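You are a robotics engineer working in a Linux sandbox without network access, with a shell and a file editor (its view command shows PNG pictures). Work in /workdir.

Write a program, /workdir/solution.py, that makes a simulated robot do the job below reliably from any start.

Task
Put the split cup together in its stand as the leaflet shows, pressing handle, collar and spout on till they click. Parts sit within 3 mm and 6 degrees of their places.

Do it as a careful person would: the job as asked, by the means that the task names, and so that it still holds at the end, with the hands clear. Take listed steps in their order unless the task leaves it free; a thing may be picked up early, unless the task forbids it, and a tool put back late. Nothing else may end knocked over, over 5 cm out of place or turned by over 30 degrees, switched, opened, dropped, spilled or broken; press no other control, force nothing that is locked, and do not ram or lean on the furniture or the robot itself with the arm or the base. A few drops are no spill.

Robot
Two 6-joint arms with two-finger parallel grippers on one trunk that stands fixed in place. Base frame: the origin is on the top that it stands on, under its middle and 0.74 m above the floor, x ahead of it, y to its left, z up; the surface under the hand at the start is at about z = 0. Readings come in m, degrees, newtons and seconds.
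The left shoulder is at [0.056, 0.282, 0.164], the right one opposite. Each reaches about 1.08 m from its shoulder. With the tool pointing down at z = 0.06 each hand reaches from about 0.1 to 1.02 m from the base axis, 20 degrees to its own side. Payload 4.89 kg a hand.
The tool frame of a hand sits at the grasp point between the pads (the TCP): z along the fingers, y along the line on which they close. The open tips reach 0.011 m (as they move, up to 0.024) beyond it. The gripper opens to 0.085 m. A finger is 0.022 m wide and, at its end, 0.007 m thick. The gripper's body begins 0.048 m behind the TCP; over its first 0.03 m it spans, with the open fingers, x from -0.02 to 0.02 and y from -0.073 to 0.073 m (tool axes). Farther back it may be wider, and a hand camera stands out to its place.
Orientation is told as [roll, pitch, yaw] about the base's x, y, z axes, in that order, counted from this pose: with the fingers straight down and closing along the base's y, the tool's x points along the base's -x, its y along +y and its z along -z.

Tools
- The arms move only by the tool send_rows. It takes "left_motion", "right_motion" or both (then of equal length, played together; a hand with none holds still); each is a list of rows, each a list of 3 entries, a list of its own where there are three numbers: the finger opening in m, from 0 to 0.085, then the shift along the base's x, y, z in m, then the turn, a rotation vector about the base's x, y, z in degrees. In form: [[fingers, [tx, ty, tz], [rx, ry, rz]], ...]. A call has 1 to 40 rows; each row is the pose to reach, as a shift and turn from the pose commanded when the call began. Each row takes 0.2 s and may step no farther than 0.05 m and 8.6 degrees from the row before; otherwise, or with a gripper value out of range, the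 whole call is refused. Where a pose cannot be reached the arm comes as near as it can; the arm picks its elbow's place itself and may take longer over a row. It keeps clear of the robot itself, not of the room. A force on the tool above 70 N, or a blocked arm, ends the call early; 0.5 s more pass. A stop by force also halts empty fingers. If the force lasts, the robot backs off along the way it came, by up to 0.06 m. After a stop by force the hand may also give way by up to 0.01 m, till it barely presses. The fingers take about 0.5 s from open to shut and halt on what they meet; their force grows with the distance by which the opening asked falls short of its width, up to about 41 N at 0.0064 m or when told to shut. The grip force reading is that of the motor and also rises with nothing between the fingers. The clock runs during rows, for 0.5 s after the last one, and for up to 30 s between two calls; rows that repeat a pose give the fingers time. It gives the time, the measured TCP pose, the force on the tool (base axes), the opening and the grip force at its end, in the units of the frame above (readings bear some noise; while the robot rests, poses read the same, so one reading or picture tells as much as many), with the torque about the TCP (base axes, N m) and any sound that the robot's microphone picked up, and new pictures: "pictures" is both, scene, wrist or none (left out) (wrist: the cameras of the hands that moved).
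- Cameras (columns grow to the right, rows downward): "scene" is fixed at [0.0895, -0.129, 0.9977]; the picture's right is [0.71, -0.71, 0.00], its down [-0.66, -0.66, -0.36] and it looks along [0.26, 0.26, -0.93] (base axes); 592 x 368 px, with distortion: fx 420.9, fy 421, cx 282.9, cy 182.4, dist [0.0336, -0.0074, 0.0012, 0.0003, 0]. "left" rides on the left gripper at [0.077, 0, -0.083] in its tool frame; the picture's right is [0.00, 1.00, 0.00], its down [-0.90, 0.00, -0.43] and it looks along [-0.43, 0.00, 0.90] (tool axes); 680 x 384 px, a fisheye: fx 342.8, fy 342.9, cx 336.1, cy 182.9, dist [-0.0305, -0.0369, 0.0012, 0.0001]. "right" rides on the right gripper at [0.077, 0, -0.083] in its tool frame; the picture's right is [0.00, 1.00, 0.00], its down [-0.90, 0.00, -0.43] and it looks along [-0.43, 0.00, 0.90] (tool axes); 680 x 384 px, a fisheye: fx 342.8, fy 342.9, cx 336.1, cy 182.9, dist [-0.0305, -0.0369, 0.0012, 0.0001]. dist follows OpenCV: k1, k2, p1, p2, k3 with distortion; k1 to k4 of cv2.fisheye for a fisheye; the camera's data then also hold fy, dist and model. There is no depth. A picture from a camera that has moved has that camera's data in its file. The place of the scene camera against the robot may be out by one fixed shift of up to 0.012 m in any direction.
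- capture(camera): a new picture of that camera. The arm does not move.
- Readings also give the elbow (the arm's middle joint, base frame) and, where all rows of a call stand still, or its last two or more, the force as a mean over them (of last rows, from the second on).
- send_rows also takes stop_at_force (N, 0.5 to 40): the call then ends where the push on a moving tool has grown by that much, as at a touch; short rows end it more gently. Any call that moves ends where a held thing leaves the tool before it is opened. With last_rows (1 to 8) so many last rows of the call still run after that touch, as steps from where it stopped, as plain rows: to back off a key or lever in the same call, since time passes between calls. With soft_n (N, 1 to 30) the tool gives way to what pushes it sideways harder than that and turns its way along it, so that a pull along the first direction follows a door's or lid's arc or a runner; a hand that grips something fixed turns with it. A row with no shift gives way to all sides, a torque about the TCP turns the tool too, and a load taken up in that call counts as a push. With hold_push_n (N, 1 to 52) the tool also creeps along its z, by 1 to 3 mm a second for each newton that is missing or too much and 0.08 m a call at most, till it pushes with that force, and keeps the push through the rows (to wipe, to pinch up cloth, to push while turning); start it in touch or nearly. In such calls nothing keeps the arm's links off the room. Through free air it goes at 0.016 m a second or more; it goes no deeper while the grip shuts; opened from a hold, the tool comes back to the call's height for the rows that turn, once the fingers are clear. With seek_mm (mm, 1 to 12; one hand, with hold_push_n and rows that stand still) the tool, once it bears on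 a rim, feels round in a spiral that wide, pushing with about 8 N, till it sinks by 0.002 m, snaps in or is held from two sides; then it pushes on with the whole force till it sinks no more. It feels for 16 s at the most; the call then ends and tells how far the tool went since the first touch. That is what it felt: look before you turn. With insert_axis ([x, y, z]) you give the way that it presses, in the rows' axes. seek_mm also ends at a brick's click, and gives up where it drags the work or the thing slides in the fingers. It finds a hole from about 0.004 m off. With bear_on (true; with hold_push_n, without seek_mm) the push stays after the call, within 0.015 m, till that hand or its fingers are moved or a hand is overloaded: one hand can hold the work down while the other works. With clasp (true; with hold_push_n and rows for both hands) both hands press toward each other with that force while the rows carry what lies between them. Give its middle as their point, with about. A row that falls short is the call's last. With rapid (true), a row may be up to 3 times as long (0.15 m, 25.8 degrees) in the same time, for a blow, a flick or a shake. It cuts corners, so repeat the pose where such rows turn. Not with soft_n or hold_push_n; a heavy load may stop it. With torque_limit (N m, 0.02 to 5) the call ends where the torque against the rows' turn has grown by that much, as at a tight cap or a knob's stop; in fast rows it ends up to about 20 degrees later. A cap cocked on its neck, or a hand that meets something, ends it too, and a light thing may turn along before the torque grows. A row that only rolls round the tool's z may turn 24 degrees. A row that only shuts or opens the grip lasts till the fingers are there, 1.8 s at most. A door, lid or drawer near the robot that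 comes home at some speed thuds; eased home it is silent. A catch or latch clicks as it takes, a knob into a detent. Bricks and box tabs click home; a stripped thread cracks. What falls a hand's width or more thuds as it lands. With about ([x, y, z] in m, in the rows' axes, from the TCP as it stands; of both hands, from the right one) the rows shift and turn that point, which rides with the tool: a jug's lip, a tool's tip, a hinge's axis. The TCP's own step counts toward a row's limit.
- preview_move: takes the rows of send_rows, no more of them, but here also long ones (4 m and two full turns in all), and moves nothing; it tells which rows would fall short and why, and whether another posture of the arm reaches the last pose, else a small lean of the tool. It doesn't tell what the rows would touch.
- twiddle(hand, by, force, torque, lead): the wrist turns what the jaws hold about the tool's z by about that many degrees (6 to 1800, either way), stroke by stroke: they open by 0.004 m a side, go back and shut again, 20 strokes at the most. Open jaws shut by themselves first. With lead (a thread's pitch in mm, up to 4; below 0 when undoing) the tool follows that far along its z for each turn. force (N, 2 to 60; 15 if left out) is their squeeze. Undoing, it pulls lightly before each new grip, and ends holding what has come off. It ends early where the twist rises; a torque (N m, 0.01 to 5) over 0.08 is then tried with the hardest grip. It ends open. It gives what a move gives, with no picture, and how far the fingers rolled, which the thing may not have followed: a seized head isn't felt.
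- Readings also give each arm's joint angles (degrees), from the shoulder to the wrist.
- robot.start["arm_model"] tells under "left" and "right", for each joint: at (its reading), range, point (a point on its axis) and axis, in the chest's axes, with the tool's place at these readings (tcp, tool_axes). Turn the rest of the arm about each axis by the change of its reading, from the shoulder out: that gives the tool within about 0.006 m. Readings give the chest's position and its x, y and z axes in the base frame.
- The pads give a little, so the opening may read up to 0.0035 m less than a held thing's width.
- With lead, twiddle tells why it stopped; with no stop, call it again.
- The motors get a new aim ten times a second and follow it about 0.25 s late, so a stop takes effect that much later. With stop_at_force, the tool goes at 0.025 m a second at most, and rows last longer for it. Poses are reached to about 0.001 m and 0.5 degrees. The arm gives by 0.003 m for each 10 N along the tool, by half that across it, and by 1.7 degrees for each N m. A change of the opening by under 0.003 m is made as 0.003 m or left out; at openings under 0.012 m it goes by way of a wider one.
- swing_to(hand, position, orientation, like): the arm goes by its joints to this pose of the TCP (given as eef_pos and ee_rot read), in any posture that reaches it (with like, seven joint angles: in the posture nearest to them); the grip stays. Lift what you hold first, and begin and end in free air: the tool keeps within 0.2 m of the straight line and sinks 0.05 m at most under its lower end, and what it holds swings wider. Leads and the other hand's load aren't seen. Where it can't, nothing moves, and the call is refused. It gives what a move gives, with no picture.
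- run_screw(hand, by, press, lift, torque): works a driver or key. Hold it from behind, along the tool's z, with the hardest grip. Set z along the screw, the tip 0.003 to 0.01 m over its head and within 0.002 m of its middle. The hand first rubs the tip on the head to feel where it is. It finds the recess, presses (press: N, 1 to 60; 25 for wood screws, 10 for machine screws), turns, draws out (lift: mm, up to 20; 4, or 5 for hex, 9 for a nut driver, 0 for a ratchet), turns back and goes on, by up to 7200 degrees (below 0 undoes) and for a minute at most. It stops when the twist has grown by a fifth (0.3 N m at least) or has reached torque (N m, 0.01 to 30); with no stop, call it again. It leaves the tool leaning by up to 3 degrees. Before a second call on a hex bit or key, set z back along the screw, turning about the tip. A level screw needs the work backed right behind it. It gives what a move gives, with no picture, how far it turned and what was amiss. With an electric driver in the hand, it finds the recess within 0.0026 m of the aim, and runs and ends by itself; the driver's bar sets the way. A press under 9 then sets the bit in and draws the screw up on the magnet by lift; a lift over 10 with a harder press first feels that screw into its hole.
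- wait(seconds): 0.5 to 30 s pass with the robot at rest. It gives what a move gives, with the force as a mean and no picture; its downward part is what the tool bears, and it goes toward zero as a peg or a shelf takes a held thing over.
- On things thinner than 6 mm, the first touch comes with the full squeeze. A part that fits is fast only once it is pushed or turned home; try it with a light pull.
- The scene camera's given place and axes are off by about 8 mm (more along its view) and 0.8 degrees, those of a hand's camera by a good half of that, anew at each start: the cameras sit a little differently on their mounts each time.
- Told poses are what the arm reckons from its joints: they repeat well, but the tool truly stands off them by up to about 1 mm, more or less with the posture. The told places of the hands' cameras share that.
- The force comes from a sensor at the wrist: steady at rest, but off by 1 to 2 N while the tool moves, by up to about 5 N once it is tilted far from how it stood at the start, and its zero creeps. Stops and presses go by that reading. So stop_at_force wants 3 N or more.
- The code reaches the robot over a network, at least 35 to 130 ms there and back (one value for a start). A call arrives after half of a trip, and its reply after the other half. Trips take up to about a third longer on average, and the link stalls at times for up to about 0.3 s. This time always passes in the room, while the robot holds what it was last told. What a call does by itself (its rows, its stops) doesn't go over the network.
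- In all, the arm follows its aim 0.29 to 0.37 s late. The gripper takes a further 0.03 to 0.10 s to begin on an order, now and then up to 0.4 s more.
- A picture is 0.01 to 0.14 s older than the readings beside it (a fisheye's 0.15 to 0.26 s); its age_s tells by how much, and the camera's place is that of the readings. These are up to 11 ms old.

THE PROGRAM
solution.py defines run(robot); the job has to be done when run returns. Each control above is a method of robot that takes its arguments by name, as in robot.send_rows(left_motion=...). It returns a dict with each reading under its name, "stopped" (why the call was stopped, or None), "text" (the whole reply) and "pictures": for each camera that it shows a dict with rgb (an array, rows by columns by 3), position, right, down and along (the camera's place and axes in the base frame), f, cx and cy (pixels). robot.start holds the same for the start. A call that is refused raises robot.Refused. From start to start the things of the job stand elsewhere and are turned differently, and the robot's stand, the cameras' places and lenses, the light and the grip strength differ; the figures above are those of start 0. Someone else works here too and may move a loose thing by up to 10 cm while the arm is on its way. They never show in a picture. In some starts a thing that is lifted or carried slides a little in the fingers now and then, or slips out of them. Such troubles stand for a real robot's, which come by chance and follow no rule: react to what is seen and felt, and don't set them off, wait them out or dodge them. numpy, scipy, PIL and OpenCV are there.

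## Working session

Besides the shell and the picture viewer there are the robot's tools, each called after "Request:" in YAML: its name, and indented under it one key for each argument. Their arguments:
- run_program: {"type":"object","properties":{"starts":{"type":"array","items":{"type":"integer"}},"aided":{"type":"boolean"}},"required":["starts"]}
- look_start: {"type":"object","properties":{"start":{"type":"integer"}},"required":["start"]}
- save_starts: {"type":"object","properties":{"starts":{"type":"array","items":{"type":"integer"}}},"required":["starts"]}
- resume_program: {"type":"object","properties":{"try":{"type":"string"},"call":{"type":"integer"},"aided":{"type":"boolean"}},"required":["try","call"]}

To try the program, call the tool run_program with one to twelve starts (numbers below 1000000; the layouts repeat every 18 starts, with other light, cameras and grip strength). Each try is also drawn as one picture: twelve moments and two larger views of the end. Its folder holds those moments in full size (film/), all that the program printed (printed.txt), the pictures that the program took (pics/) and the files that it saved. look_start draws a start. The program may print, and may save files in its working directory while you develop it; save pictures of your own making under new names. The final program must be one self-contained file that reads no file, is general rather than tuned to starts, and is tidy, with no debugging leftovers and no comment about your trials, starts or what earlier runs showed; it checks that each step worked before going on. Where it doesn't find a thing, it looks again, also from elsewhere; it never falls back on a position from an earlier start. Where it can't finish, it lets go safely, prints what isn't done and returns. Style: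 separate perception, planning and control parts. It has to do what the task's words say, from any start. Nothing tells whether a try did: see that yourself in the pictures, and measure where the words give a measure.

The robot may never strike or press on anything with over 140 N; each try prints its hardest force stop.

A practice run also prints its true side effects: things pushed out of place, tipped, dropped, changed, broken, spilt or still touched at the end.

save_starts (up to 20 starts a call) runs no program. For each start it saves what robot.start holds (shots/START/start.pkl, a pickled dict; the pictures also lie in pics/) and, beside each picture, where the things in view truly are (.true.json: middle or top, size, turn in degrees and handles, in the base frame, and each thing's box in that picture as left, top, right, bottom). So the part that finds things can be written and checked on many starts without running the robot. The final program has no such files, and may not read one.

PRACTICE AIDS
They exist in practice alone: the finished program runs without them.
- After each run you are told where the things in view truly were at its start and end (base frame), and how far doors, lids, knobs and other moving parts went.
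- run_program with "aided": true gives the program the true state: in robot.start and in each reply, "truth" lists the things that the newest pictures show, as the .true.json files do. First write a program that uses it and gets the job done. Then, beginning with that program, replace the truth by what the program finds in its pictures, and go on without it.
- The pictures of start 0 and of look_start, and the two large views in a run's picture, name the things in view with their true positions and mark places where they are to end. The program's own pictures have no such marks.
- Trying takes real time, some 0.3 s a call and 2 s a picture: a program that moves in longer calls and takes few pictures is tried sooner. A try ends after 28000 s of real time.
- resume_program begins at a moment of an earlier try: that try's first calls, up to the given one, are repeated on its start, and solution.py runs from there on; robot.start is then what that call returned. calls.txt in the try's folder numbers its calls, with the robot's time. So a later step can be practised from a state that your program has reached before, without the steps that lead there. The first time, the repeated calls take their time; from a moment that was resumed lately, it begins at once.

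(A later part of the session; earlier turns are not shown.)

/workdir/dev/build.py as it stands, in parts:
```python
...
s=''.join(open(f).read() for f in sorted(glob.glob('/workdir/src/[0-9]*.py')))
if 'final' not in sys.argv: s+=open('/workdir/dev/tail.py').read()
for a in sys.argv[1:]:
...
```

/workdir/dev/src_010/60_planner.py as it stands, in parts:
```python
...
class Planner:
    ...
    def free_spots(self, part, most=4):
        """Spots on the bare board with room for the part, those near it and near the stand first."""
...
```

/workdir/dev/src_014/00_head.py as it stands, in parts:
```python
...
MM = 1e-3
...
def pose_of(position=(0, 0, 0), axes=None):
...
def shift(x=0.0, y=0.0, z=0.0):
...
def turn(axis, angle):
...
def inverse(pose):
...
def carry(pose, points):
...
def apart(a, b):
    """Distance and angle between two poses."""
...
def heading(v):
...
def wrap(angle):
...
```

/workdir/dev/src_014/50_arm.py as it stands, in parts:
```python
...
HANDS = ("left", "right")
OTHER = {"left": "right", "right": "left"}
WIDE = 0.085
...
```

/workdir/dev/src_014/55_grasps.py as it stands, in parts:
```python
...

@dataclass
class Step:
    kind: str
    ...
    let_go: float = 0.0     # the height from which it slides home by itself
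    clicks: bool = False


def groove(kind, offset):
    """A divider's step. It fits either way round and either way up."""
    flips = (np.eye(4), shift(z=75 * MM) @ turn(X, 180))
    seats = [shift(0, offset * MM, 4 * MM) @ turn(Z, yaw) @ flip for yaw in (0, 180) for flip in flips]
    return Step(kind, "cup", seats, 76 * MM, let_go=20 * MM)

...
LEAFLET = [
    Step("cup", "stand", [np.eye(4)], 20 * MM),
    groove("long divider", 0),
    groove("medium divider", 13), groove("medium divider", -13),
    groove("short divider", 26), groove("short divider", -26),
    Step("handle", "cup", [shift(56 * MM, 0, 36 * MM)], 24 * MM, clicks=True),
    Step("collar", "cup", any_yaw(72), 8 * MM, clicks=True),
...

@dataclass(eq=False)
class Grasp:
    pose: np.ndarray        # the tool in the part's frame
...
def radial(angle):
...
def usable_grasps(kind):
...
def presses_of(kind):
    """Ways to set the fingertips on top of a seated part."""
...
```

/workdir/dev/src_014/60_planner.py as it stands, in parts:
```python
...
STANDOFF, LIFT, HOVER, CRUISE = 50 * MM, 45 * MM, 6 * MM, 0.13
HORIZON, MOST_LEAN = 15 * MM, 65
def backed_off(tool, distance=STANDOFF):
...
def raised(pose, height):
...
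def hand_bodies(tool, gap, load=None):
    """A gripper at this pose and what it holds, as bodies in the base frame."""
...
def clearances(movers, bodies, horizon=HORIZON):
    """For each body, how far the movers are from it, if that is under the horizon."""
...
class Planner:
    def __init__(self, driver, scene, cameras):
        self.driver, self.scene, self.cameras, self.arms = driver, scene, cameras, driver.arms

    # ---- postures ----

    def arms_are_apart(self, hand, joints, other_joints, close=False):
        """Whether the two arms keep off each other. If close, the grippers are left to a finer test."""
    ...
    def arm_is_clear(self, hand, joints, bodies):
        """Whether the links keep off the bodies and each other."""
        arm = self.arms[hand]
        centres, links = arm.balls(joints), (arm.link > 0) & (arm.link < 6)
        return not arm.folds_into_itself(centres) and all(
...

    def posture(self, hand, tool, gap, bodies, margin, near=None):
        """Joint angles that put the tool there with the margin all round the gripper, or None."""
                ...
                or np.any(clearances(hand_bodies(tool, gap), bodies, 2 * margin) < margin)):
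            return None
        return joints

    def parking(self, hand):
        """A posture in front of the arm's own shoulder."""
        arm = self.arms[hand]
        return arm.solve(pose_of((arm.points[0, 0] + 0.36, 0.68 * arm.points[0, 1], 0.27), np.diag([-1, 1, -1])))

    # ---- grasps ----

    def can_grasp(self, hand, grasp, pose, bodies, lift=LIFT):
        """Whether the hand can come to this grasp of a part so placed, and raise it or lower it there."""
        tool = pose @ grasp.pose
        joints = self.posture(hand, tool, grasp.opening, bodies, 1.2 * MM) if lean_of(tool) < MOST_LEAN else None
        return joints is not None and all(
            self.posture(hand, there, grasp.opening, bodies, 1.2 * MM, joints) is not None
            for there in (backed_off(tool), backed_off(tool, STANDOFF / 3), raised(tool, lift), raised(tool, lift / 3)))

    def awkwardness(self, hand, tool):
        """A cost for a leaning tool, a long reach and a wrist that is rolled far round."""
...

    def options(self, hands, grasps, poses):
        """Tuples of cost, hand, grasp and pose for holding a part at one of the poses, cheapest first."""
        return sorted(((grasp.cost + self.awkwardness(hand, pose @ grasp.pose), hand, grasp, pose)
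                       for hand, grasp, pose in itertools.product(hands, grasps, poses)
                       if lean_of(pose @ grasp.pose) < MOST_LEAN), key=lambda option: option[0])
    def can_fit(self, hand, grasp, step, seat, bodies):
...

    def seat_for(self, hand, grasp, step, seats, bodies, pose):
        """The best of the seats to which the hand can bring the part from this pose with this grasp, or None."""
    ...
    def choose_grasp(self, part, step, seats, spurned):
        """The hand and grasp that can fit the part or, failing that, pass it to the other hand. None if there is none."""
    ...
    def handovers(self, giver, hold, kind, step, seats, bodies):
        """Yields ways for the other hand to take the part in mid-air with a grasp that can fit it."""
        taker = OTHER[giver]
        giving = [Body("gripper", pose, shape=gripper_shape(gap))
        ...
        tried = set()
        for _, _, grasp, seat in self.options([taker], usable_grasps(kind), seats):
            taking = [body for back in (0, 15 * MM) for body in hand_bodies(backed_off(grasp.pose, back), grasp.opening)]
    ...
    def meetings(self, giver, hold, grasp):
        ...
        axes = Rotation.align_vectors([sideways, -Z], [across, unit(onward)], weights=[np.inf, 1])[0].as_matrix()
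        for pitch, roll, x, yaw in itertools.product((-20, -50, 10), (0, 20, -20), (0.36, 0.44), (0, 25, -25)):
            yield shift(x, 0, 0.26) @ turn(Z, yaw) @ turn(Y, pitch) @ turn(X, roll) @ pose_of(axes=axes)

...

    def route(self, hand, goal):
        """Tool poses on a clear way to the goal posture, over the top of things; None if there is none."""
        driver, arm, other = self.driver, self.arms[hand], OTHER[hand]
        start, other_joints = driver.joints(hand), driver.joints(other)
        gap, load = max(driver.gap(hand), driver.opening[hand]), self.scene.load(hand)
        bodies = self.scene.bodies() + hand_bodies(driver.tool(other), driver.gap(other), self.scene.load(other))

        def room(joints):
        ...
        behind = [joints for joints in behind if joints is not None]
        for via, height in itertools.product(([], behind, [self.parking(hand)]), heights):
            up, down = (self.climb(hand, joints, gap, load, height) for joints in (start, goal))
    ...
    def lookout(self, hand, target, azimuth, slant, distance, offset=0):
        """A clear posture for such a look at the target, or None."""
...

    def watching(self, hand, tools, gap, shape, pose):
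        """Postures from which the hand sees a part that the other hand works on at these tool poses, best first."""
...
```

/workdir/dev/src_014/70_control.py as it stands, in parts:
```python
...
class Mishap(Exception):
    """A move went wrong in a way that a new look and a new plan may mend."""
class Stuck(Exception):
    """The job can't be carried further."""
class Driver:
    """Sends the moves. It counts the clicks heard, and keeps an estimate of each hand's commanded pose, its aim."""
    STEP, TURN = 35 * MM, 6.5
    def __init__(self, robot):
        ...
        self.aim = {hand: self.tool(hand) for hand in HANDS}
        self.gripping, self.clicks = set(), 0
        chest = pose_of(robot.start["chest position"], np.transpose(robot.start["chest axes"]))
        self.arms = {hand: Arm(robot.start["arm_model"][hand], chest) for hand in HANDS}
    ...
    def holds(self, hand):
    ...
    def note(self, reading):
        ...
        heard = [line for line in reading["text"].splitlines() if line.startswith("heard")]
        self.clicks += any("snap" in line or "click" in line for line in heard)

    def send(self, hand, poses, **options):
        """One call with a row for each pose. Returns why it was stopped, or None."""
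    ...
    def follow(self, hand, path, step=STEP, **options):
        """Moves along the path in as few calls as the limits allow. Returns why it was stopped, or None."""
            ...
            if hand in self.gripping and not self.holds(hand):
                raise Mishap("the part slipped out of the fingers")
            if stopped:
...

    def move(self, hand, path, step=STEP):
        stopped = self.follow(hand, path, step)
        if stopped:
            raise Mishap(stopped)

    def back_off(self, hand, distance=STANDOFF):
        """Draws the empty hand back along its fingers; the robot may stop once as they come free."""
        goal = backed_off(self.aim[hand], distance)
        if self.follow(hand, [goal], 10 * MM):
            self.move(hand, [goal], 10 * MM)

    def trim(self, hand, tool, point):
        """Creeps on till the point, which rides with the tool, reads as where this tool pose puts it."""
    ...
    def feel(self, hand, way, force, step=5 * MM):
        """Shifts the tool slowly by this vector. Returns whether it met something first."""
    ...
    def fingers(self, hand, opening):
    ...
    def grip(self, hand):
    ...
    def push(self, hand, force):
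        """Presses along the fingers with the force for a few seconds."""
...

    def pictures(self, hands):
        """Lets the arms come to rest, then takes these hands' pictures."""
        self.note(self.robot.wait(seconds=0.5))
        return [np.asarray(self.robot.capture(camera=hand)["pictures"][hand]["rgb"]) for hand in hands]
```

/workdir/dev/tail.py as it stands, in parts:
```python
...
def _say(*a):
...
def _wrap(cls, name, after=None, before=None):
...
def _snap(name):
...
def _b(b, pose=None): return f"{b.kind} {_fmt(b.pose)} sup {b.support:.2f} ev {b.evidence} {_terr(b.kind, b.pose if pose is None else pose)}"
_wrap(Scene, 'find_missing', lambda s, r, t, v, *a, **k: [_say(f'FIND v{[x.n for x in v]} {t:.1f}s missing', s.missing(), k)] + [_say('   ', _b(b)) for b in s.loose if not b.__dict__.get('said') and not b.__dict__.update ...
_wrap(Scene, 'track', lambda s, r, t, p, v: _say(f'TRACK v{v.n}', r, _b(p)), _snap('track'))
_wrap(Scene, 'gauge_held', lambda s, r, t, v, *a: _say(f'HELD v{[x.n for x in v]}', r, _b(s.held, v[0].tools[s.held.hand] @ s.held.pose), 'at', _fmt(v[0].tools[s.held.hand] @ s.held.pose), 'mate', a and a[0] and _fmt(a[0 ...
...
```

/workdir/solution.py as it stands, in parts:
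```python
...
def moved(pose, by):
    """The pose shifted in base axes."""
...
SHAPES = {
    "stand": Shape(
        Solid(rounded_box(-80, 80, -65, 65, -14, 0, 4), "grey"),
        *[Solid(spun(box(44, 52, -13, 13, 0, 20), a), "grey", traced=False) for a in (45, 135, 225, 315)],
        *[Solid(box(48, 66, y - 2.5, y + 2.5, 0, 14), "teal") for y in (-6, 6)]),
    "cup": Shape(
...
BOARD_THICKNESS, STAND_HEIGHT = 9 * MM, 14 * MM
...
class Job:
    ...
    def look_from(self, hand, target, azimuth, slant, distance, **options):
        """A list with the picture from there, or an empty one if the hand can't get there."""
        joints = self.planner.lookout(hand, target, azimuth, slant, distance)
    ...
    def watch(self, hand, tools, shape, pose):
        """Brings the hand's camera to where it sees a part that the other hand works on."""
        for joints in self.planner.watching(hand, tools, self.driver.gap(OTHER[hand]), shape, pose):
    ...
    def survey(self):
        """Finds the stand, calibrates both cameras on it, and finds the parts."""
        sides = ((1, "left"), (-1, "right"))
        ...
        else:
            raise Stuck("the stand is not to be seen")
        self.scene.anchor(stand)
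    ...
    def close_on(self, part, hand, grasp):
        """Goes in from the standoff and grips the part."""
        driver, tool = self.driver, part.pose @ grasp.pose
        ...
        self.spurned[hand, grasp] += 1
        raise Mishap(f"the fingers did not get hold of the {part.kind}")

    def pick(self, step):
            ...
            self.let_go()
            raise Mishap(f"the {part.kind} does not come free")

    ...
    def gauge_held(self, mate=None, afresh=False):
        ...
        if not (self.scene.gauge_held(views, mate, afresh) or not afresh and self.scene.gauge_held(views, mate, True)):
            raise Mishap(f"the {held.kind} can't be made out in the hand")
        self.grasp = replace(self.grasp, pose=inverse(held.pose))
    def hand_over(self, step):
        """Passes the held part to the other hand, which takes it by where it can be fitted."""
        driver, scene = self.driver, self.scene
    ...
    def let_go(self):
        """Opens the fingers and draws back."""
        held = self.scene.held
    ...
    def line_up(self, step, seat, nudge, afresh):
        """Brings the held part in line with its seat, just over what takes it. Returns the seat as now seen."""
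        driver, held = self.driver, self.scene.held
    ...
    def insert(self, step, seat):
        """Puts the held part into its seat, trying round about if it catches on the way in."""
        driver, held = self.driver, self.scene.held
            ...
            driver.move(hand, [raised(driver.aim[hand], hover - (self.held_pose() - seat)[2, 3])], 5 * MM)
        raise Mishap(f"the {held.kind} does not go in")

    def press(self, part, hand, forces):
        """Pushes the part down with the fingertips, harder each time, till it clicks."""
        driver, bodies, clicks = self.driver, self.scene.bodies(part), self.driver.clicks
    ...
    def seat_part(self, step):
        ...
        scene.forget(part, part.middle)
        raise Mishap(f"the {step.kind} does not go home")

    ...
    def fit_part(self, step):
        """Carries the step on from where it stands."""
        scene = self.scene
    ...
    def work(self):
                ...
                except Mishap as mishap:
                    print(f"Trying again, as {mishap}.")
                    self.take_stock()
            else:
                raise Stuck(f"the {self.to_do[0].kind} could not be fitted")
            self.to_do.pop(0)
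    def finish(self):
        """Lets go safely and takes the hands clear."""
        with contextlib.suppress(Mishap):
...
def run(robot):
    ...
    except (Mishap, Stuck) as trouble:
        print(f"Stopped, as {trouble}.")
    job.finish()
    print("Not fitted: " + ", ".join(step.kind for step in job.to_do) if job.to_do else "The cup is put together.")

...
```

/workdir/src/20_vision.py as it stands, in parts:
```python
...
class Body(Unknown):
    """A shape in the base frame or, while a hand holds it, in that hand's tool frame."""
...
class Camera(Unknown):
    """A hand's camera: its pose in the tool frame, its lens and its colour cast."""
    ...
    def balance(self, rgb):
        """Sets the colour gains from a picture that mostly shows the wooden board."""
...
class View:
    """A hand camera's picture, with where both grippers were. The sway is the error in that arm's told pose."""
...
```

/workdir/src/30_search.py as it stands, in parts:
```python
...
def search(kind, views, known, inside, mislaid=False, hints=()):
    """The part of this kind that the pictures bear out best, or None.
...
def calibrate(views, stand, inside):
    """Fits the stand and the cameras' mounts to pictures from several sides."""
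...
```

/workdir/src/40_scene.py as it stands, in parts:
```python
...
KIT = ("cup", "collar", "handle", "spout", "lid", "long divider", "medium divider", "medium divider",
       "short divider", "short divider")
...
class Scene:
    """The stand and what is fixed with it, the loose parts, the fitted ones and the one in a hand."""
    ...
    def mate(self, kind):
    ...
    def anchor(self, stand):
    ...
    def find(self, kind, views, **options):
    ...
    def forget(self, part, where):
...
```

```bash
cd /workdir && python3 - <<'E'
p='src/55_grasps.py'; s=open(p).read()
s=s.replace('[shift(56 * MM, 0, 36 * MM)]','[shift(56.7 * MM, 0, 36 * MM)]')
open(p,'w').write(s)

p='src/60_planner.py'; s=open(p).read()
s=s.replace('''        self.driver, self.scene, self.cameras, self.arms = driver, scene, cameras, driver.arms
''','''        self.driver, self.scene, self.cameras, self.arms = driver, scene, cameras, driver.arms
        self.refuges = {hand: refuges_of(arm) for hand, arm in self.arms.items()}
''')
s=s.replace('''@dataclass
class Handover:''','''def refuges_of(arm):
    """Postures in which an arm can wait: first in front of its shoulder, then higher and farther to its own side."""
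    base, side = arm.points[0] * [1, 1, 0], np.sign(arm.points[0, 1])
    tools = [pose_of(base) @ turn(Z, side * swing) @ shift(0.36, -side * 0.135, height) @ turn(Y, 180)
             for swing in (0, 20, 50, 85) for height in (0.27, 0.42)]
    return [joints for joints in map(arm.solve, tools) if joints is not None]


@dataclass
class Handover:''')
s=s.replace('''        """Whether the links keep off the bodies and each other."""
        arm = self.arms[hand]
''','''        """Whether the links keep off the bodies, each other and where they have been blocked before."""
        arm = self.arms[hand]
        if any(np.abs(joints - blocked)[:3].max() < 3 for blocked in self.driver.blocked_at[hand]):
            return False
''')
a=s.index('    def parking('); b=s.index('    # ---- grasps ----')
s=s[:a]+'''    def can_make_way(self, hand, joints):
        """Whether the other arm has somewhere to wait while this one is in the posture."""
        other = OTHER[hand]
        return any(self.arms_are_apart(hand, joints, refuge) and self.arm_is_clear(other, refuge, self.scene.fixtures)
                   for refuge in self.refuges[other])

'''+s[b:]
s=s.replace('''        return joints is not None and all(
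            self.posture(hand, there, grasp.opening, bodies, 1.2 * MM, joints) is not None
''','''        return joints is not None and self.can_make_way(hand, joints) and all(
            self.posture(hand, there, grasp.opening, bodies, 1.2 * MM, joints) is not None
''')
s=s.replace('''        for pitch, roll, x, yaw in itertools.product((-20, -50, 10), (0, 20, -20), (0.36, 0.44), (0, 25, -25)):
            yield shift(x, 0, 0.26) @''','''        for pitch, roll, x, yaw in itertools.product((-20, -50, 10), (0, 20, -20), (0.36, 0.44), (0, 25, -25)):
            yield shift(x, 0, 0.23) @''')
s=s.replace('''    def route(self, hand, goal):
        """Tool poses on a clear way to the goal posture, over the top of things; None if there is none."""
        driver, arm, other = self.driver, self.arms[hand], OTHER[hand]
        start, other_joints = driver.joints(hand), driver.joints(other)
        gap, load = max(driver.gap(hand), driver.opening[hand]), self.scene.load(hand)
        bodies = self.scene.bodies() + hand_bodies(driver.tool(other), driver.gap(other), self.scene.load(other))
''','''    def route(self, hand, goal, other_joints=None):
        """Tool poses on a clear way to the goal posture, over the top of things; None if there is none."""
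        driver, arm, other = self.driver, self.arms[hand], OTHER[hand]
        start, other_joints = driver.joints(hand), driver.joints(other) if other_joints is None else other_joints
        if np.abs(goal - start).max() < 0.3:
            return []
        gap, load = max(driver.gap(hand), driver.opening[hand]), self.scene.load(hand)
        other_hand = hand_bodies(self.arms[other].tool(other_joints), driver.gap(other), self.scene.load(other))
        bodies = self.scene.bodies() + other_hand
''')
s=s.replace("([], behind, [self.parking(hand)])","([], behind, self.refuges[hand][:1])")
s=s.replace('''        return None

    # ---- viewpoints ----
''','''        return None

    def trip(self, hand, goal, *later):
        """Pairs of hand and route that take the arm to the goal posture; None if there is no way.

        The other arm goes first, if it has to make way for that or for the later postures.
        """
        other, giving = OTHER[hand], self.scene.load(OTHER[hand]) is not None
        for waiting in [self.driver.joints(other)] + ([] if giving else self.refuges[other]):
            if all(self.arms_are_apart(hand, joints, waiting, close=giving) for joints in (goal, *later)):
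                retreat = self.route(other, waiting)
                route = None if retreat is None else self.route(hand, goal, waiting)
                if route is not None:
                    return [(other, retreat), (hand, route)]
        return None

    # ---- viewpoints ----
''')
s=s.replace('''    def watching(self''','''    def bearings(self, target):
        """Pairs of hand and azimuth for a look at the target, the handiest first."""
        bases = {hand: arm.points[0] for hand, arm in self.arms.items()}
        return [(hand, heading(target - bases[hand]) + swing)
                for hand in sorted(HANDS, key=lambda hand: np.linalg.norm(target - bases[hand]))
                for swing in (30, -30, 60, -60, 0, 90, -90, 135, -135, 180)]

    def watching(self''')
open(p,'w').write(s)

p='src/70_control.py'; s=open(p).read()
s=s.replace('''    """Sends the moves. It counts the clicks heard, and keeps an estimate of each hand's commanded pose, its aim."""''','''    """Sends the moves. It listens for a click, and keeps an estimate of each hand's commanded pose, its aim."""''')
s=s.replace('''        self.gripping, self.clicks = set(), 0
''','''        self.gripping, self.clicked, self.blocked_at = set(), False, {hand: [] for hand in HANDS}
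''')
s=s.replace('''        self.clicks += any("snap" in line or "click" in line for line in heard)
''','''        self.clicked |= any("snap" in line or "click" in line for line in heard)
''')
s=s.replace('''    def move(self, hand, path, step=STEP):
        stopped = self.follow(hand, path, step)
        if stopped:
            raise Mishap(stopped)
''','''    def move(self, hand, path, step=STEP):
        """Moves along a path that should be free. If it runs into something, it comes a little way back."""
        way = [self.aim[hand], *path]
        stopped = self.follow(hand, path, step) if path else None
        if stopped and "blocked" in stopped:
            self.blocked_at[hand].append(self.joints(hand))
            reached = int(np.argmin([np.divide(apart(pose, self.tool(hand)), (step, self.TURN)).sum() for pose in way]))
            self.follow(hand, way[max(reached - 4, 0):max(reached, 1)][::-1], 10 * MM)
        if stopped:
            raise Mishap(f"the {hand} arm did not get through ({stopped})")
''')
s=s.replace('''    def pictures(self, hands):
        """Lets the arms come to rest, then takes these hands' pictures."""
        self.note(self.robot.wait(seconds=0.5))
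''','''    def seek(self, hand):
        """Feels round for the way down with what the hand holds. Returns how far it sank."""
        before = self.tool(hand)[2, 3]
        self.send(hand, 3 * [self.aim[hand]], hold_push_n=8, seek_mm=3, insert_axis=[0, 0, -1])
        return before - self.tool(hand)[2, 3]

    def rest(self):
        self.note(self.robot.wait(seconds=0.5))

    def pictures(self, hands):
        """Lets the arms come to rest, then takes these hands' pictures."""
        self.rest()
''')
open(p,'w').write(s)
E
cat > src/80_job.py <<'E'


# ======================================================================================
# The job
# ======================================================================================

NUDGES = [np.zeros(3)] + [reach * MM * radial(angle + 45 * ring) for ring, reach in enumerate((0.9, 1.6))
                          for angle in (90, 270, 0, 180)]
ATTEMPTS = 10


class Job:
    def __init__(self, robot):
        self.driver, self.scene = Driver(robot), Scene()
        self.cameras = {hand: Camera(robot.start["pictures"][hand], hand, self.driver.tool(hand)) for hand in HANDS}
        self.planner = Planner(self.driver, self.scene, self.cameras)
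        self.to_do, self.unheard, self.spurned = list(LEAFLET), [], Counter()
        self.grasp = self.taken_from = None
        self.just_fell = False

    # ---- getting about ----

    def park(self, *hands):
        """Takes those of the hands that are empty out of the way, as far as they can get there."""
        for hand in hands + hands[:-1]:
            if not self.scene.load(hand):
                with contextlib.suppress(Mishap):
                    self.driver.move(hand, self.planner.route(hand, self.planner.refuges[hand][0]) or [])

    def travel(self, hand, *postures):
        """Takes the arm to the first posture, with the other arm out of the way of all of them."""
        legs = None if any(joints is None for joints in postures) else self.planner.trip(hand, *postures)
        if legs is None:
            raise Mishap(f"there is no clear way for the {hand} arm")
        for mover, route in legs:
            self.driver.move(mover, route)

    def travel_to(self, hand, *tools):
        self.travel(hand, *map(self.driver.arms[hand].solve, tools))

    # ---- looking ----

    def look(self, *hands, balance=False):
        pictures = self.driver.pictures(hands)
        tools, gaps = ({hand: read(hand) for hand in HANDS} for read in (self.driver.tool, self.driver.gap))
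        for hand, rgb in zip(hands, pictures) if balance else ():
            self.cameras[hand].balance(rgb)
        return [View(self.cameras[hand], rgb, tools, gaps) for hand, rgb in zip(hands, pictures)]

    def open_wide(self, hand):
        if self.driver.opening[hand] < WIDE:
            self.driver.fingers(hand, WIDE)

    def look_from(self, hand, target, azimuth, slant, distance, **options):
        """A list with the picture from there, or an empty one if the hand can't get there."""
        try:
            self.travel(hand, self.planner.lookout(hand, target, azimuth, slant, distance))
        except Mishap:
            return []
        self.open_wide(hand)
        return self.look(hand, **options)

    def look_over(self, place):
        """Pictures of a place from above and from two sides, about at right angles."""
        views, azimuths = [], []
        for slant, distance in ((0, 0.36), (35, 0.3), (35, 0.3)):
            for hand, azimuth in self.planner.bearings(place):
                if all(50 < abs(wrap(azimuth - earlier)) < 130 for earlier in azimuths):
                    seen = self.look_from(hand, place, azimuth, slant, distance)
                    if seen:
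                        views, azimuths = views + seen, [azimuth] * (slant > 0)
                        break
        return views

    def watch(self, hand, tools, shape, pose):
        """Brings the hand's camera to where it sees a part that the other hand works on."""
        for joints in self.planner.watching(hand, tools, self.driver.gap(OTHER[hand]), shape, pose):
            route = self.planner.route(hand, joints)
            if route is not None:
                self.driver.move(hand, route)
                return self.open_wide(hand)

    def survey(self):
        """Finds the stand, calibrates both cameras on it, and finds the parts."""
        sides = ((1, "left"), (-1, "right"))
        for x, y in ((0.31, 0.22), (0.36, 0.08), (0.45, 0.3), (0.22, 0.1)):
            views = [view for side, hand in sides
                     for view in self.look_from(hand, np.array([x, side * y, 0]), 0, 0, 0.42, balance=True)]
            found = [search("stand", [view], [], self.scene.inside) for view in views]
            stand = max(filter(None, found), key=lambda body: body.support, default=None)
            if stand is not None:
                break
        else:
            raise Stuck("the stand is not to be seen")
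        self.scene.anchor(stand)
        for side, hand in sides:
            for azimuth, slant, distance in ((90, 20, 0.3), (160, -5, 0.3), (45, 42, 0.27)):
                tries = (self.look_from(hand, stand.middle + side * 0.04 * Y, side * (swing - azimuth), slant, distance)
                         for swing in (0, -15, 15, -30, 30))
                views += next(filter(None, tries), [])
            self.park(hand)
        calibrate(views, stand, self.scene.inside)
        self.scene.anchor(stand)
        for kind in KIT:
            self.scene.find(kind, views)

    def locate(self, step):
        """The loose part for this step. If none is known, looks where it last was, then over the board and round it."""
        scene, spot = self.scene, self.scene.last_seen * [1, 1, 0]
        grid = carry(scene.stand.pose, [(x, y, 0) for y in (0, -0.2, 0.12) for x in (-0.22, 0.22, 0, -0.4, 0.4)])
        places = [spot, *sorted(grid, key=lambda place: np.linalg.norm(place - spot))]
        hints = [raised(self.seats(step)[0], height) for height in np.arange(0, step.entry + MM, 7 * MM)]
        while not any(part.kind == step.kind for part in scene.loose):
            if not places:
                raise Stuck(f"no {step.kind} is to be seen")
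            self.park(*HANDS)
            scene.find(step.kind, self.look_over(places.pop(0)), mislaid=True, hints=hints)
        return next(part for part in scene.loose if part.kind == step.kind)

    # ---- taking hold ----

    def seats(self, step):
        return [self.scene.mate(step.mate).pose @ seat for seat in step.seats]

    def held_pose(self):
        return self.driver.tool(self.scene.held.hand) @ self.scene.held.pose

    def close_on(self, part, hand, grasp):
        """Goes in from the standoff and grips the part."""
        driver, tool = self.driver, part.pose @ grasp.pose
        driver.move(hand, [backed_off(tool, 40 * MM), backed_off(tool, 28 * MM)], 10 * MM)
        met = driver.feel(hand, (tool - driver.aim[hand])[:3, 3], 8)
        if not met or apart(driver.tool(hand), tool)[0] < 2.5 * MM:
            driver.grip(hand)
            if driver.holds(hand) and -4.5 * MM < driver.gap(hand) - grasp.width < 3 * MM:
                return
            driver.fingers(hand, grasp.opening)
        driver.back_off(hand)
        raise Mishap(f"the fingers did not get hold of the {part.kind}")

    def pick(self, step, part):
        """Grips the part and lifts it. A grasp that was tried is less liked next time."""
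        driver, scene = self.driver, self.scene
        choice = self.planner.choose_grasp(part, step, self.seats(step), self.spurned)
        try:
            if choice is None:
                raise Mishap(f"there is no way to take the {step.kind}")
            hand, grasp = choice
            self.spurned[hand, grasp] += 0.5
            driver.opening[hand] = grasp.opening
            self.travel_to(hand, backed_off(part.pose @ grasp.pose), part.pose @ grasp.pose)
            if not scene.track(part, *self.look(hand)):
                raise Mishap(f"the {part.kind} is not seen where it was")
            self.close_on(part, hand, grasp)
        finally:
            scene.forget(part, part.middle)
        self.spurned[hand, grasp] -= 0.5
        scene.held, self.grasp, self.taken_from = Body(part.kind, inverse(grasp.pose), hand), grasp, part.pose
        driver.clicked = False
        if driver.feel(hand, LIFT * Z, 35):
            self.let_go()
            raise Mishap(f"the {part.kind} does not come free")

    def gauge_held(self, mate=None, afresh=False):
        """Measures how the part lies in the fingers. If that is far from what was planned for, the plan is void."""
        scene, views = self.scene, self.look(*HANDS)
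        held, before = scene.held, scene.held.pose
        if not self.driver.holds(held.hand):
            raise Mishap("the part slipped out of the fingers")
        if not (scene.gauge_held(views, mate, afresh) or not afresh and scene.gauge_held(views, mate, True)):
            self.put_back()
            raise Mishap(f"the {held.kind} can't be made out in the hand")
        self.grasp = replace(self.grasp, pose=inverse(held.pose))
        if apart(before, held.pose)[1] > 10:
            raise Mishap(f"the {held.kind} has turned in the fingers")

    def hand_over(self, step):
        """Passes the held part to the other hand, which takes it by where it can be fitted."""
        driver, scene = self.driver, self.scene
        giver, taker, kind = scene.held.hand, OTHER[scene.held.hand], scene.held.kind
        plan = next(self.planner.handovers(giver, self.grasp, kind, step, self.seats(step), self.spurned), None)
        if plan is None:
            self.put_back()
            raise Mishap(f"there is no way to pass the {kind} to the other hand")
        self.spurned[taker, plan.grasp] += 0.5
        self.travel_to(giver, plan.pose @ self.grasp.pose)
        driver.opening[taker] = plan.grasp.opening
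        self.travel_to(taker, backed_off(self.held_pose() @ plan.grasp.pose))
        self.gauge_held(afresh=True)
        part = Body(kind, self.held_pose())
        scene.track(part, *self.look(taker))
        self.close_on(part, taker, plan.grasp)
        scene.held = Body(kind, inverse(plan.grasp.pose), taker)
        driver.fingers(giver, self.grasp.opening)
        self.grasp = plan.grasp
        driver.back_off(giver)
        self.park(giver)

    def let_go(self):
        """Opens the fingers and draws back."""
        held = self.scene.held
        self.scene.forget(held, carry(self.held_pose(), held.shape.middle))
        self.driver.fingers(held.hand, self.grasp.opening)
        self.driver.back_off(held.hand)

    def put_back(self):
        """Sets the held part down where it was taken from or, if it can't get there, on a free spot."""
        held, bodies = self.scene.held, self.scene.bodies()
        for pose in (self.taken_from, *self.planner.free_spots(held.kind, self.held_pose())):
            if self.planner.can_grasp(held.hand, self.grasp, pose, bodies):
                self.travel_to(held.hand, raised(pose @ self.grasp.pose, LIFT), pose @ self.grasp.pose)
                break
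        self.driver.feel(held.hand, -self.driver.tool(held.hand)[2, 3] * Z, 4)
        self.scene.fallen.add(held.kind)
        self.let_go()

    # ---- fitting ----

    def line_up(self, step, seat, nudge, afresh):
        """Brings the held part in line with its seat, just over what takes it. Returns the seat as now seen."""
        driver, held = self.driver, self.scene.held
        for _ in range(4):
            self.gauge_held(self.scene.mate(step.mate), afresh)
            pose, afresh = self.held_pose(), False
            seat = nearest_seat(step, self.seats(step), pose)
            distance, angle = apart(raised(seat, step.entry + HOVER), pose)
            if distance < 1.5 * MM and angle < 1:
                break
            approach = [raised(seat, step.entry + HOVER + rise) @ inverse(held.pose) for rise in (3 * MM, 0)]
            driver.move(held.hand, approach, 5 * MM)
        ready = raised(seat @ pose_of(nudge), step.entry + 3 * MM) @ inverse(held.pose)
        driver.trim(held.hand, ready, carry(inverse(ready), raised(seat, step.entry)[:3, 3]))
        return seat

    def lower(self, step, seat):
        """Feels the held part down, and round about where it catches. Returns whether it got in."""
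        driver, hand = self.driver, self.scene.held.hand
        deep_enough = max(step.let_go + 2.5 * MM, 0.55 * step.entry * step.clicks)

        def height():
            return height_over(step, seat, self.held_pose())

        if not driver.feel(hand, -min(10 * MM, height() - step.let_go) * Z, 6, 1.5 * MM):
            driver.feel(hand, -(height() - step.let_go + 2 * MM * (not step.let_go)) * Z, 6, 3 * MM)
        while not step.let_go and height() > deep_enough and driver.seek(hand) > 1.5 * MM:
            pass
        return height() <= deep_enough and driver.holds(hand)

    def insert(self, step, seat):
        """Puts the held part into its seat, trying round about if it catches on the way in."""
        driver, held, hover = self.driver, self.scene.held, step.entry + HOVER
        over, inside = (raised(seat, height) @ inverse(held.pose) for height in (hover + 9 * MM, step.let_go))
        self.travel_to(held.hand, over, inside)
        self.watch(OTHER[held.hand], [over, inside, backed_off(over)], held.shape, raised(seat, hover))
        for k, nudge in enumerate(NUDGES):
            seat = self.line_up(step, seat, nudge, afresh=k == 0)
            if self.lower(step, seat):
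                return
            driver.move(held.hand, [raised(driver.aim[held.hand], hover - height_over(step, seat, self.held_pose()))], 5 * MM)
        raise Mishap(f"the {held.kind} does not go in")

    def press(self, part, forces):
        """Pushes the part down with the fingertips, harder each time, till it clicks."""
        driver, pose = self.driver, raised(part.seat, max(0, (part.pose - part.seat)[2, 3]))
        choice = self.planner.choose_press(part, pose)
        if choice is None:
            return
        hand, press = choice
        tool, driver.opening[hand] = pose @ press.pose, press.opening
        self.travel_to(hand, backed_off(tool, 30 * MM), tool)
        driver.move(hand, [backed_off(tool, 15 * MM)], 10 * MM)
        if driver.feel(hand, (part.seat @ press.pose - driver.aim[hand])[:3, 3] - 3 * MM * Z, 5, 2 * MM):
            for force in forces:
                if not driver.clicked:
                    driver.push(hand, force)
        driver.back_off(hand)

    def settle(self, step, part):
        """Sees to it that a part that lies in or over its seat goes right home."""
        driver, scene = self.driver, self.scene
        heights = np.arange(0, (part.pose - part.seat)[2, 3] + 3 * MM, 7 * MM)
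        for _ in range(3):
            if step.clicks and not driver.clicked:
                self.press(part, (20, 35, 50))
            seen = scene.gauge_placed(part, self.look(*HANDS), heights)
            seen = seen or scene.gauge_placed(part, self.look_over(part.middle), heights)
            home = seen and is_home(part)
            if step.clicks and driver.clicked:
                part.pose = part.pose if home else part.seat
                return
            if not seen or home and not step.clicks:
                break
            if not step.clicks:
                self.press(part, (10,))
        if not home:
            raise Mishap(f"the {step.kind} does not go home")
        self.unheard += [step.kind] * step.clicks

    def bring_in(self, step):
        """Brings the held part into its seat, by way of the other hand if need be, and lets go. Returns its pose."""
        scene = self.scene
        for _ in range(2):
            seat = self.planner.seat_for(scene.held.hand, self.grasp, step, self.seats(step), self.held_pose())
            if seat is not None:
                self.insert(step, seat)
                pose = self.held_pose()
                self.let_go()
                return pose
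            self.hand_over(step)
        raise Mishap(f"there is no way to bring the {step.kind} to its place")

    def fit_part(self, step):
        """Carries the step on from where it stands."""
        scene = self.scene
        if scene.held is None:
            part, just_fell, self.just_fell = self.locate(step), self.just_fell, False
            if just_fell and in_line(step, self.seats(step), part.pose):
                scene.forget(part, part.middle)
            else:
                self.pick(step, part)
        pose = self.bring_in(step) if scene.held else part.pose
        seat = self.seats(step)[0]
        part = Body(step.kind, raised(seat, max(0, height_over(step, seat, pose))))
        part.seat = seat
        scene.fitted.append(part)
        try:
            self.settle(step, part)
        except Mishap:
            scene.forget(part, part.middle)
            raise

    def take_stock(self):
        """After a mishap: notes a part that has fallen, and takes the empty hands out of the way."""
        held = self.scene.held
        self.driver.rest()
        if held and not self.driver.holds(held.hand):
            self.scene.forget(held, carry(self.held_pose(), held.shape.middle))
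            self.scene.fallen.add(held.kind)
            self.just_fell = True
            self.driver.fingers(held.hand, self.grasp.opening)
        self.park(*HANDS)

    def work(self):
        self.survey()
        while self.to_do:
            for _ in range(ATTEMPTS):
                try:
                    self.fit_part(self.to_do[0])
                    break
                except Mishap as mishap:
                    print(f"Trying again, as {mishap}.")
                    self.take_stock()
            else:
                raise Stuck(f"the {self.to_do[0].kind} could not be fitted")
            self.to_do.pop(0)

    def finish(self):
        """Lets go safely and takes the hands clear."""
        with contextlib.suppress(Mishap):
            self.take_stock()
            if self.scene.held:
                self.put_back()
        self.park(*HANDS)


def run(robot):
    job = Job(robot)
    try:
        job.work()
    except (Mishap, Stuck) as trouble:
        print(f"Stopped, as {trouble}.")
    job.finish()
    if job.unheard:
        print("In place, but not heard to click: " + ", ".join(job.unheard))
    print("Not fitted: " + ", ".join(step.kind for step in job.to_do) if job.to_do else "The cup is put together.")
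E
```

```text
(no output)
```

```bash
cd /workdir && python3 - <<'E'
p='src/55_grasps.py'; s=open(p).read()
s=s.replace('''    clicks: bool = False

''','''    clicks: bool = False

    @property
    def deep_enough(self):
        """The height over its seat under which the part is surely in."""
        return max(self.let_go + 2.5 * MM, 0.55 * self.entry * self.clicks)

''')
s=s.replace('''@dataclass(eq=False)
class Grasp:''','''def nearest_seat(step, seats, pose):
    """The seat that takes the least turning from this pose; a round part needs none about its axis."""
    seat = min(seats, key=lambda seat: apart(seat, pose)[1])
    return seat @ turn(Z, heading((inverse(seat) @ pose)[:3, 0])) if step.kind in ("collar", "lid") else seat


def off_seat(step, seat, pose):
    """How far the part's middle is over its seat and to the side of it, and by what angle the part is turned."""
    offset = carry(pose, SHAPES[step.kind].middle) - carry(seat, SHAPES[step.kind].middle)
    return offset[2], np.hypot(*offset[:2]), apart(seat, pose)[1]


def is_in(step, seats, pose, highest):
    """Whether a part at this pose is in line with a seat and no higher over it than this."""
    height, aside, angle = off_seat(step, nearest_seat(step, seats, pose), pose)
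    return -4 * MM < height < highest and aside < 2.5 * MM and angle < 4


@dataclass(eq=False)
class Grasp:''')
open(p,'w').write(s)

p='src/60_planner.py'; s=open(p).read()
s=s.replace('''    def options(self, hands, grasps, poses):
        """Tuples of cost, hand, grasp and pose for holding a part at one of the poses, cheapest first."""
        return sorted(((grasp.cost + self.awkwardness(hand, pose @ grasp.pose), hand, grasp, pose)
''','''    def options(self, hands, grasps, poses):
        """Tuples of cost, hand, grasp and pose for holding a part at one of the poses, cheapest first."""
        return sorted(((grasp.cost + self.spurned[hand, grasp] + self.awkwardness(hand, pose @ grasp.pose), hand, grasp, pose)
''')
s=s.replace('''        self.refuges = {hand: refuges_of(arm) for hand, arm in self.arms.items()}
''','''        self.refuges = {hand: refuges_of(arm) for hand, arm in self.arms.items()}
        self.spurned = Counter()
''')
a=s.index('    def seat_for('); b=s.index('        taker = OTHER[giver]')
s=s[:a]+'''    def seat_for(self, hand, grasp, step, seats, pose):
        """The best of the seats to which the hand can bring the part from this pose with this grasp, or None."""
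        options = sorted(self.options([hand], [grasp], seats), key=lambda o: o[0] + apart(o[3], pose)[1] / 120)
        return next((seat for *_, seat in options if self.can_fit(hand, grasp, step, seat, self.scene.bodies())), None)

    def choose_grasp(self, part, step, seats):
        """The hand and grasp that can fit the part or, failing that, pass it to the other hand. None if there is none."""
        bodies = self.scene.bodies(part)
        picks = self.options(HANDS, usable_grasps(part.kind), [part.pose])
        can_pick = functools.lru_cache(maxsize=None)(lambda hand, grasp: self.can_grasp(hand, grasp, part.pose, bodies))
        direct = [(cost + onward + apart(part.pose, seat)[1] / 120, hand, grasp, seat) for cost, hand, grasp, _ in picks
                  for onward, _, _, seat in self.options([hand], [grasp], seats)]
        for _, hand, grasp, seat in sorted(direct, key=lambda option: option[0]):
            if can_pick(hand, grasp) and self.can_fit(hand, grasp, step, seat, bodies):
                return hand, grasp
        feasible = ((hand, grasp) for _, hand, grasp, _ in picks if can_pick(hand, grasp))
        return next(((hand, grasp) for hand, grasp in itertools.islice(feasible, 12)
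                     if next(self.handovers(hand, grasp, step, seats, bodies), None)), None)

    def choose_press(self, part, pose):
        """The nearest hand that can press on a fitted part at this pose, and how. None if there is none."""
        def effort(hand, press):
            return np.divide(apart(self.driver.tool(hand), pose @ press.pose), (0.1, 100)).sum()

        options = sorted(itertools.product(HANDS, presses_of(part.kind)), key=lambda option: effort(*option))
        return next((option for option in options if self.can_grasp(*option, pose, self.scene.bodies(part))), None)

    def free_spots(self, kind, pose):
        """Poses in this attitude at which a part can be set down on the board clear of all else."""
        pose = raised(pose, BOARD_THICKNESS - carry(pose, SHAPES[kind].corners)[:, 2].min())
        for x, y in itertools.product((-0.15, 0.14, -0.22, 0.26), (-0.07, 0, 0.07)):
            place = carry(self.scene.stand.pose, (x, y, 0))
            spot = moved(pose, (place - carry(pose, SHAPES[kind].middle)) * [1, 1, 0])
            if clearances([Body(kind, raised(spot, HORIZON + MM))], self.scene.bodies()).min() >= HORIZON:
                yield spot

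    def handovers(self, giver, hold, step, seats, bodies):
        """Yields ways for the other hand to take the part in mid-air with a grasp that can fit it."""
'''+s[b:]
s=s.replace("self.options([taker], usable_grasps(kind), seats)","self.options([taker], usable_grasps(step.kind), seats)")
open(p,'w').write(s)

p='src/80_job.py'; s=open(p).read()
s=s.replace('''        self.to_do, self.unheard, self.spurned = list(LEAFLET), [], Counter()
        self.grasp = self.taken_from = None
        self.just_fell = False
''','''        self.to_do, self.unheard = list(LEAFLET), []
        self.grasp = self.taken_from = None
        self.just_fell, self.vain_looks = False, 0
''')
s=s.replace("self.planner.choose_grasp(part, step, self.seats(step), self.spurned)","self.planner.choose_grasp(part, step, self.seats(step))")
s=s.replace("self.planner.handovers(giver, self.grasp, kind, step, self.seats(step), self.spurned)","self.planner.handovers(giver, self.grasp, step, self.seats(step), scene.bodies())")
s=s.replace("self.spurned[","self.planner.spurned[")
s=s.replace('''        for joints in self.planner.watching(hand, tools, self.driver.gap(OTHER[hand]), shape, pose):
''','''        postures = self.planner.watching(hand, tools, self.driver.gap(OTHER[hand]), shape, pose)
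        for joints in postures[3 * self.vain_looks:] + postures[:3 * self.vain_looks]:
''')
s=s.replace('''            self.put_back()
            raise Mishap(f"the {held.kind} can't be made out in the hand")
        self.grasp = replace(self.grasp, pose=inverse(held.pose))
''','''            held.pose, self.vain_looks = before, (self.vain_looks + 1) % 3
            if not self.vain_looks:
                self.put_back()
            raise Mishap(f"the {held.kind} can't be made out in the hand")
        self.grasp, self.vain_looks = replace(self.grasp, pose=inverse(held.pose)), 0
''')
s=s.replace('''        driver, hand = self.driver, self.scene.held.hand
        deep_enough = max(step.let_go + 2.5 * MM, 0.55 * step.entry * step.clicks)

        def height():
            return height_over(step, seat, self.held_pose())
''','''        driver, hand = self.driver, self.scene.held.hand

        def height():
            return off_seat(step, seat, self.held_pose())[0]
''')
s=s.replace('''        while not step.let_go and height() > deep_enough and driver.seek(hand) > 1.5 * MM:
            pass
        return height() <= deep_enough and driver.holds(hand)
''','''        sinking = not step.let_go
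        while sinking and height() > step.deep_enough:
            sinking = driver.seek(hand) > 1.5 * MM
        return height() <= step.deep_enough and driver.holds(hand)
''')
s=s.replace('''            driver.move(held.hand, [raised(driver.aim[held.hand], hover - height_over(step, seat, self.held_pose()))], 5 * MM)
''','''            height = off_seat(step, seat, self.held_pose())[0]
            driver.move(held.hand, [raised(driver.aim[held.hand], hover - height)], 5 * MM)
''')
s=s.replace("home = seen and is_home(part)","home = seen and is_in(step, [part.seat], part.pose, 2.5 * MM)")
s=s.replace("if just_fell and in_line(step, self.seats(step), part.pose):","if just_fell and is_in(step, self.seats(step), part.pose, step.deep_enough):")
s=s.replace("max(0, height_over(step, seat, pose))","max(0, off_seat(step, seat, pose)[0])")
open(p,'w').write(s)

p='dev/tail.py'; s=open(p).read()
a=s.index("_wrap(Scene, 'find_missing'"); b=s.index("_wrap(Scene, 'track'")
s=s[:a]+"""_wrap(Scene, 'find', lambda s, r, t, kind, v, **k: _say(f'FIND v{[x.n for x in v]} {t:.1f}s', kind, [_b(b) for b in s.loose if not b.__dict__.get('said') and not b.__dict__.update(said=1)]), _snap('find'))
"""+s[b:]
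open(p,'w').write(s)
E
python3 dev/build.py && python3 -m pyflakes solution.py 2>&1 | head
```

```text
2115 lines
python3.13: No module named pyflakes
```

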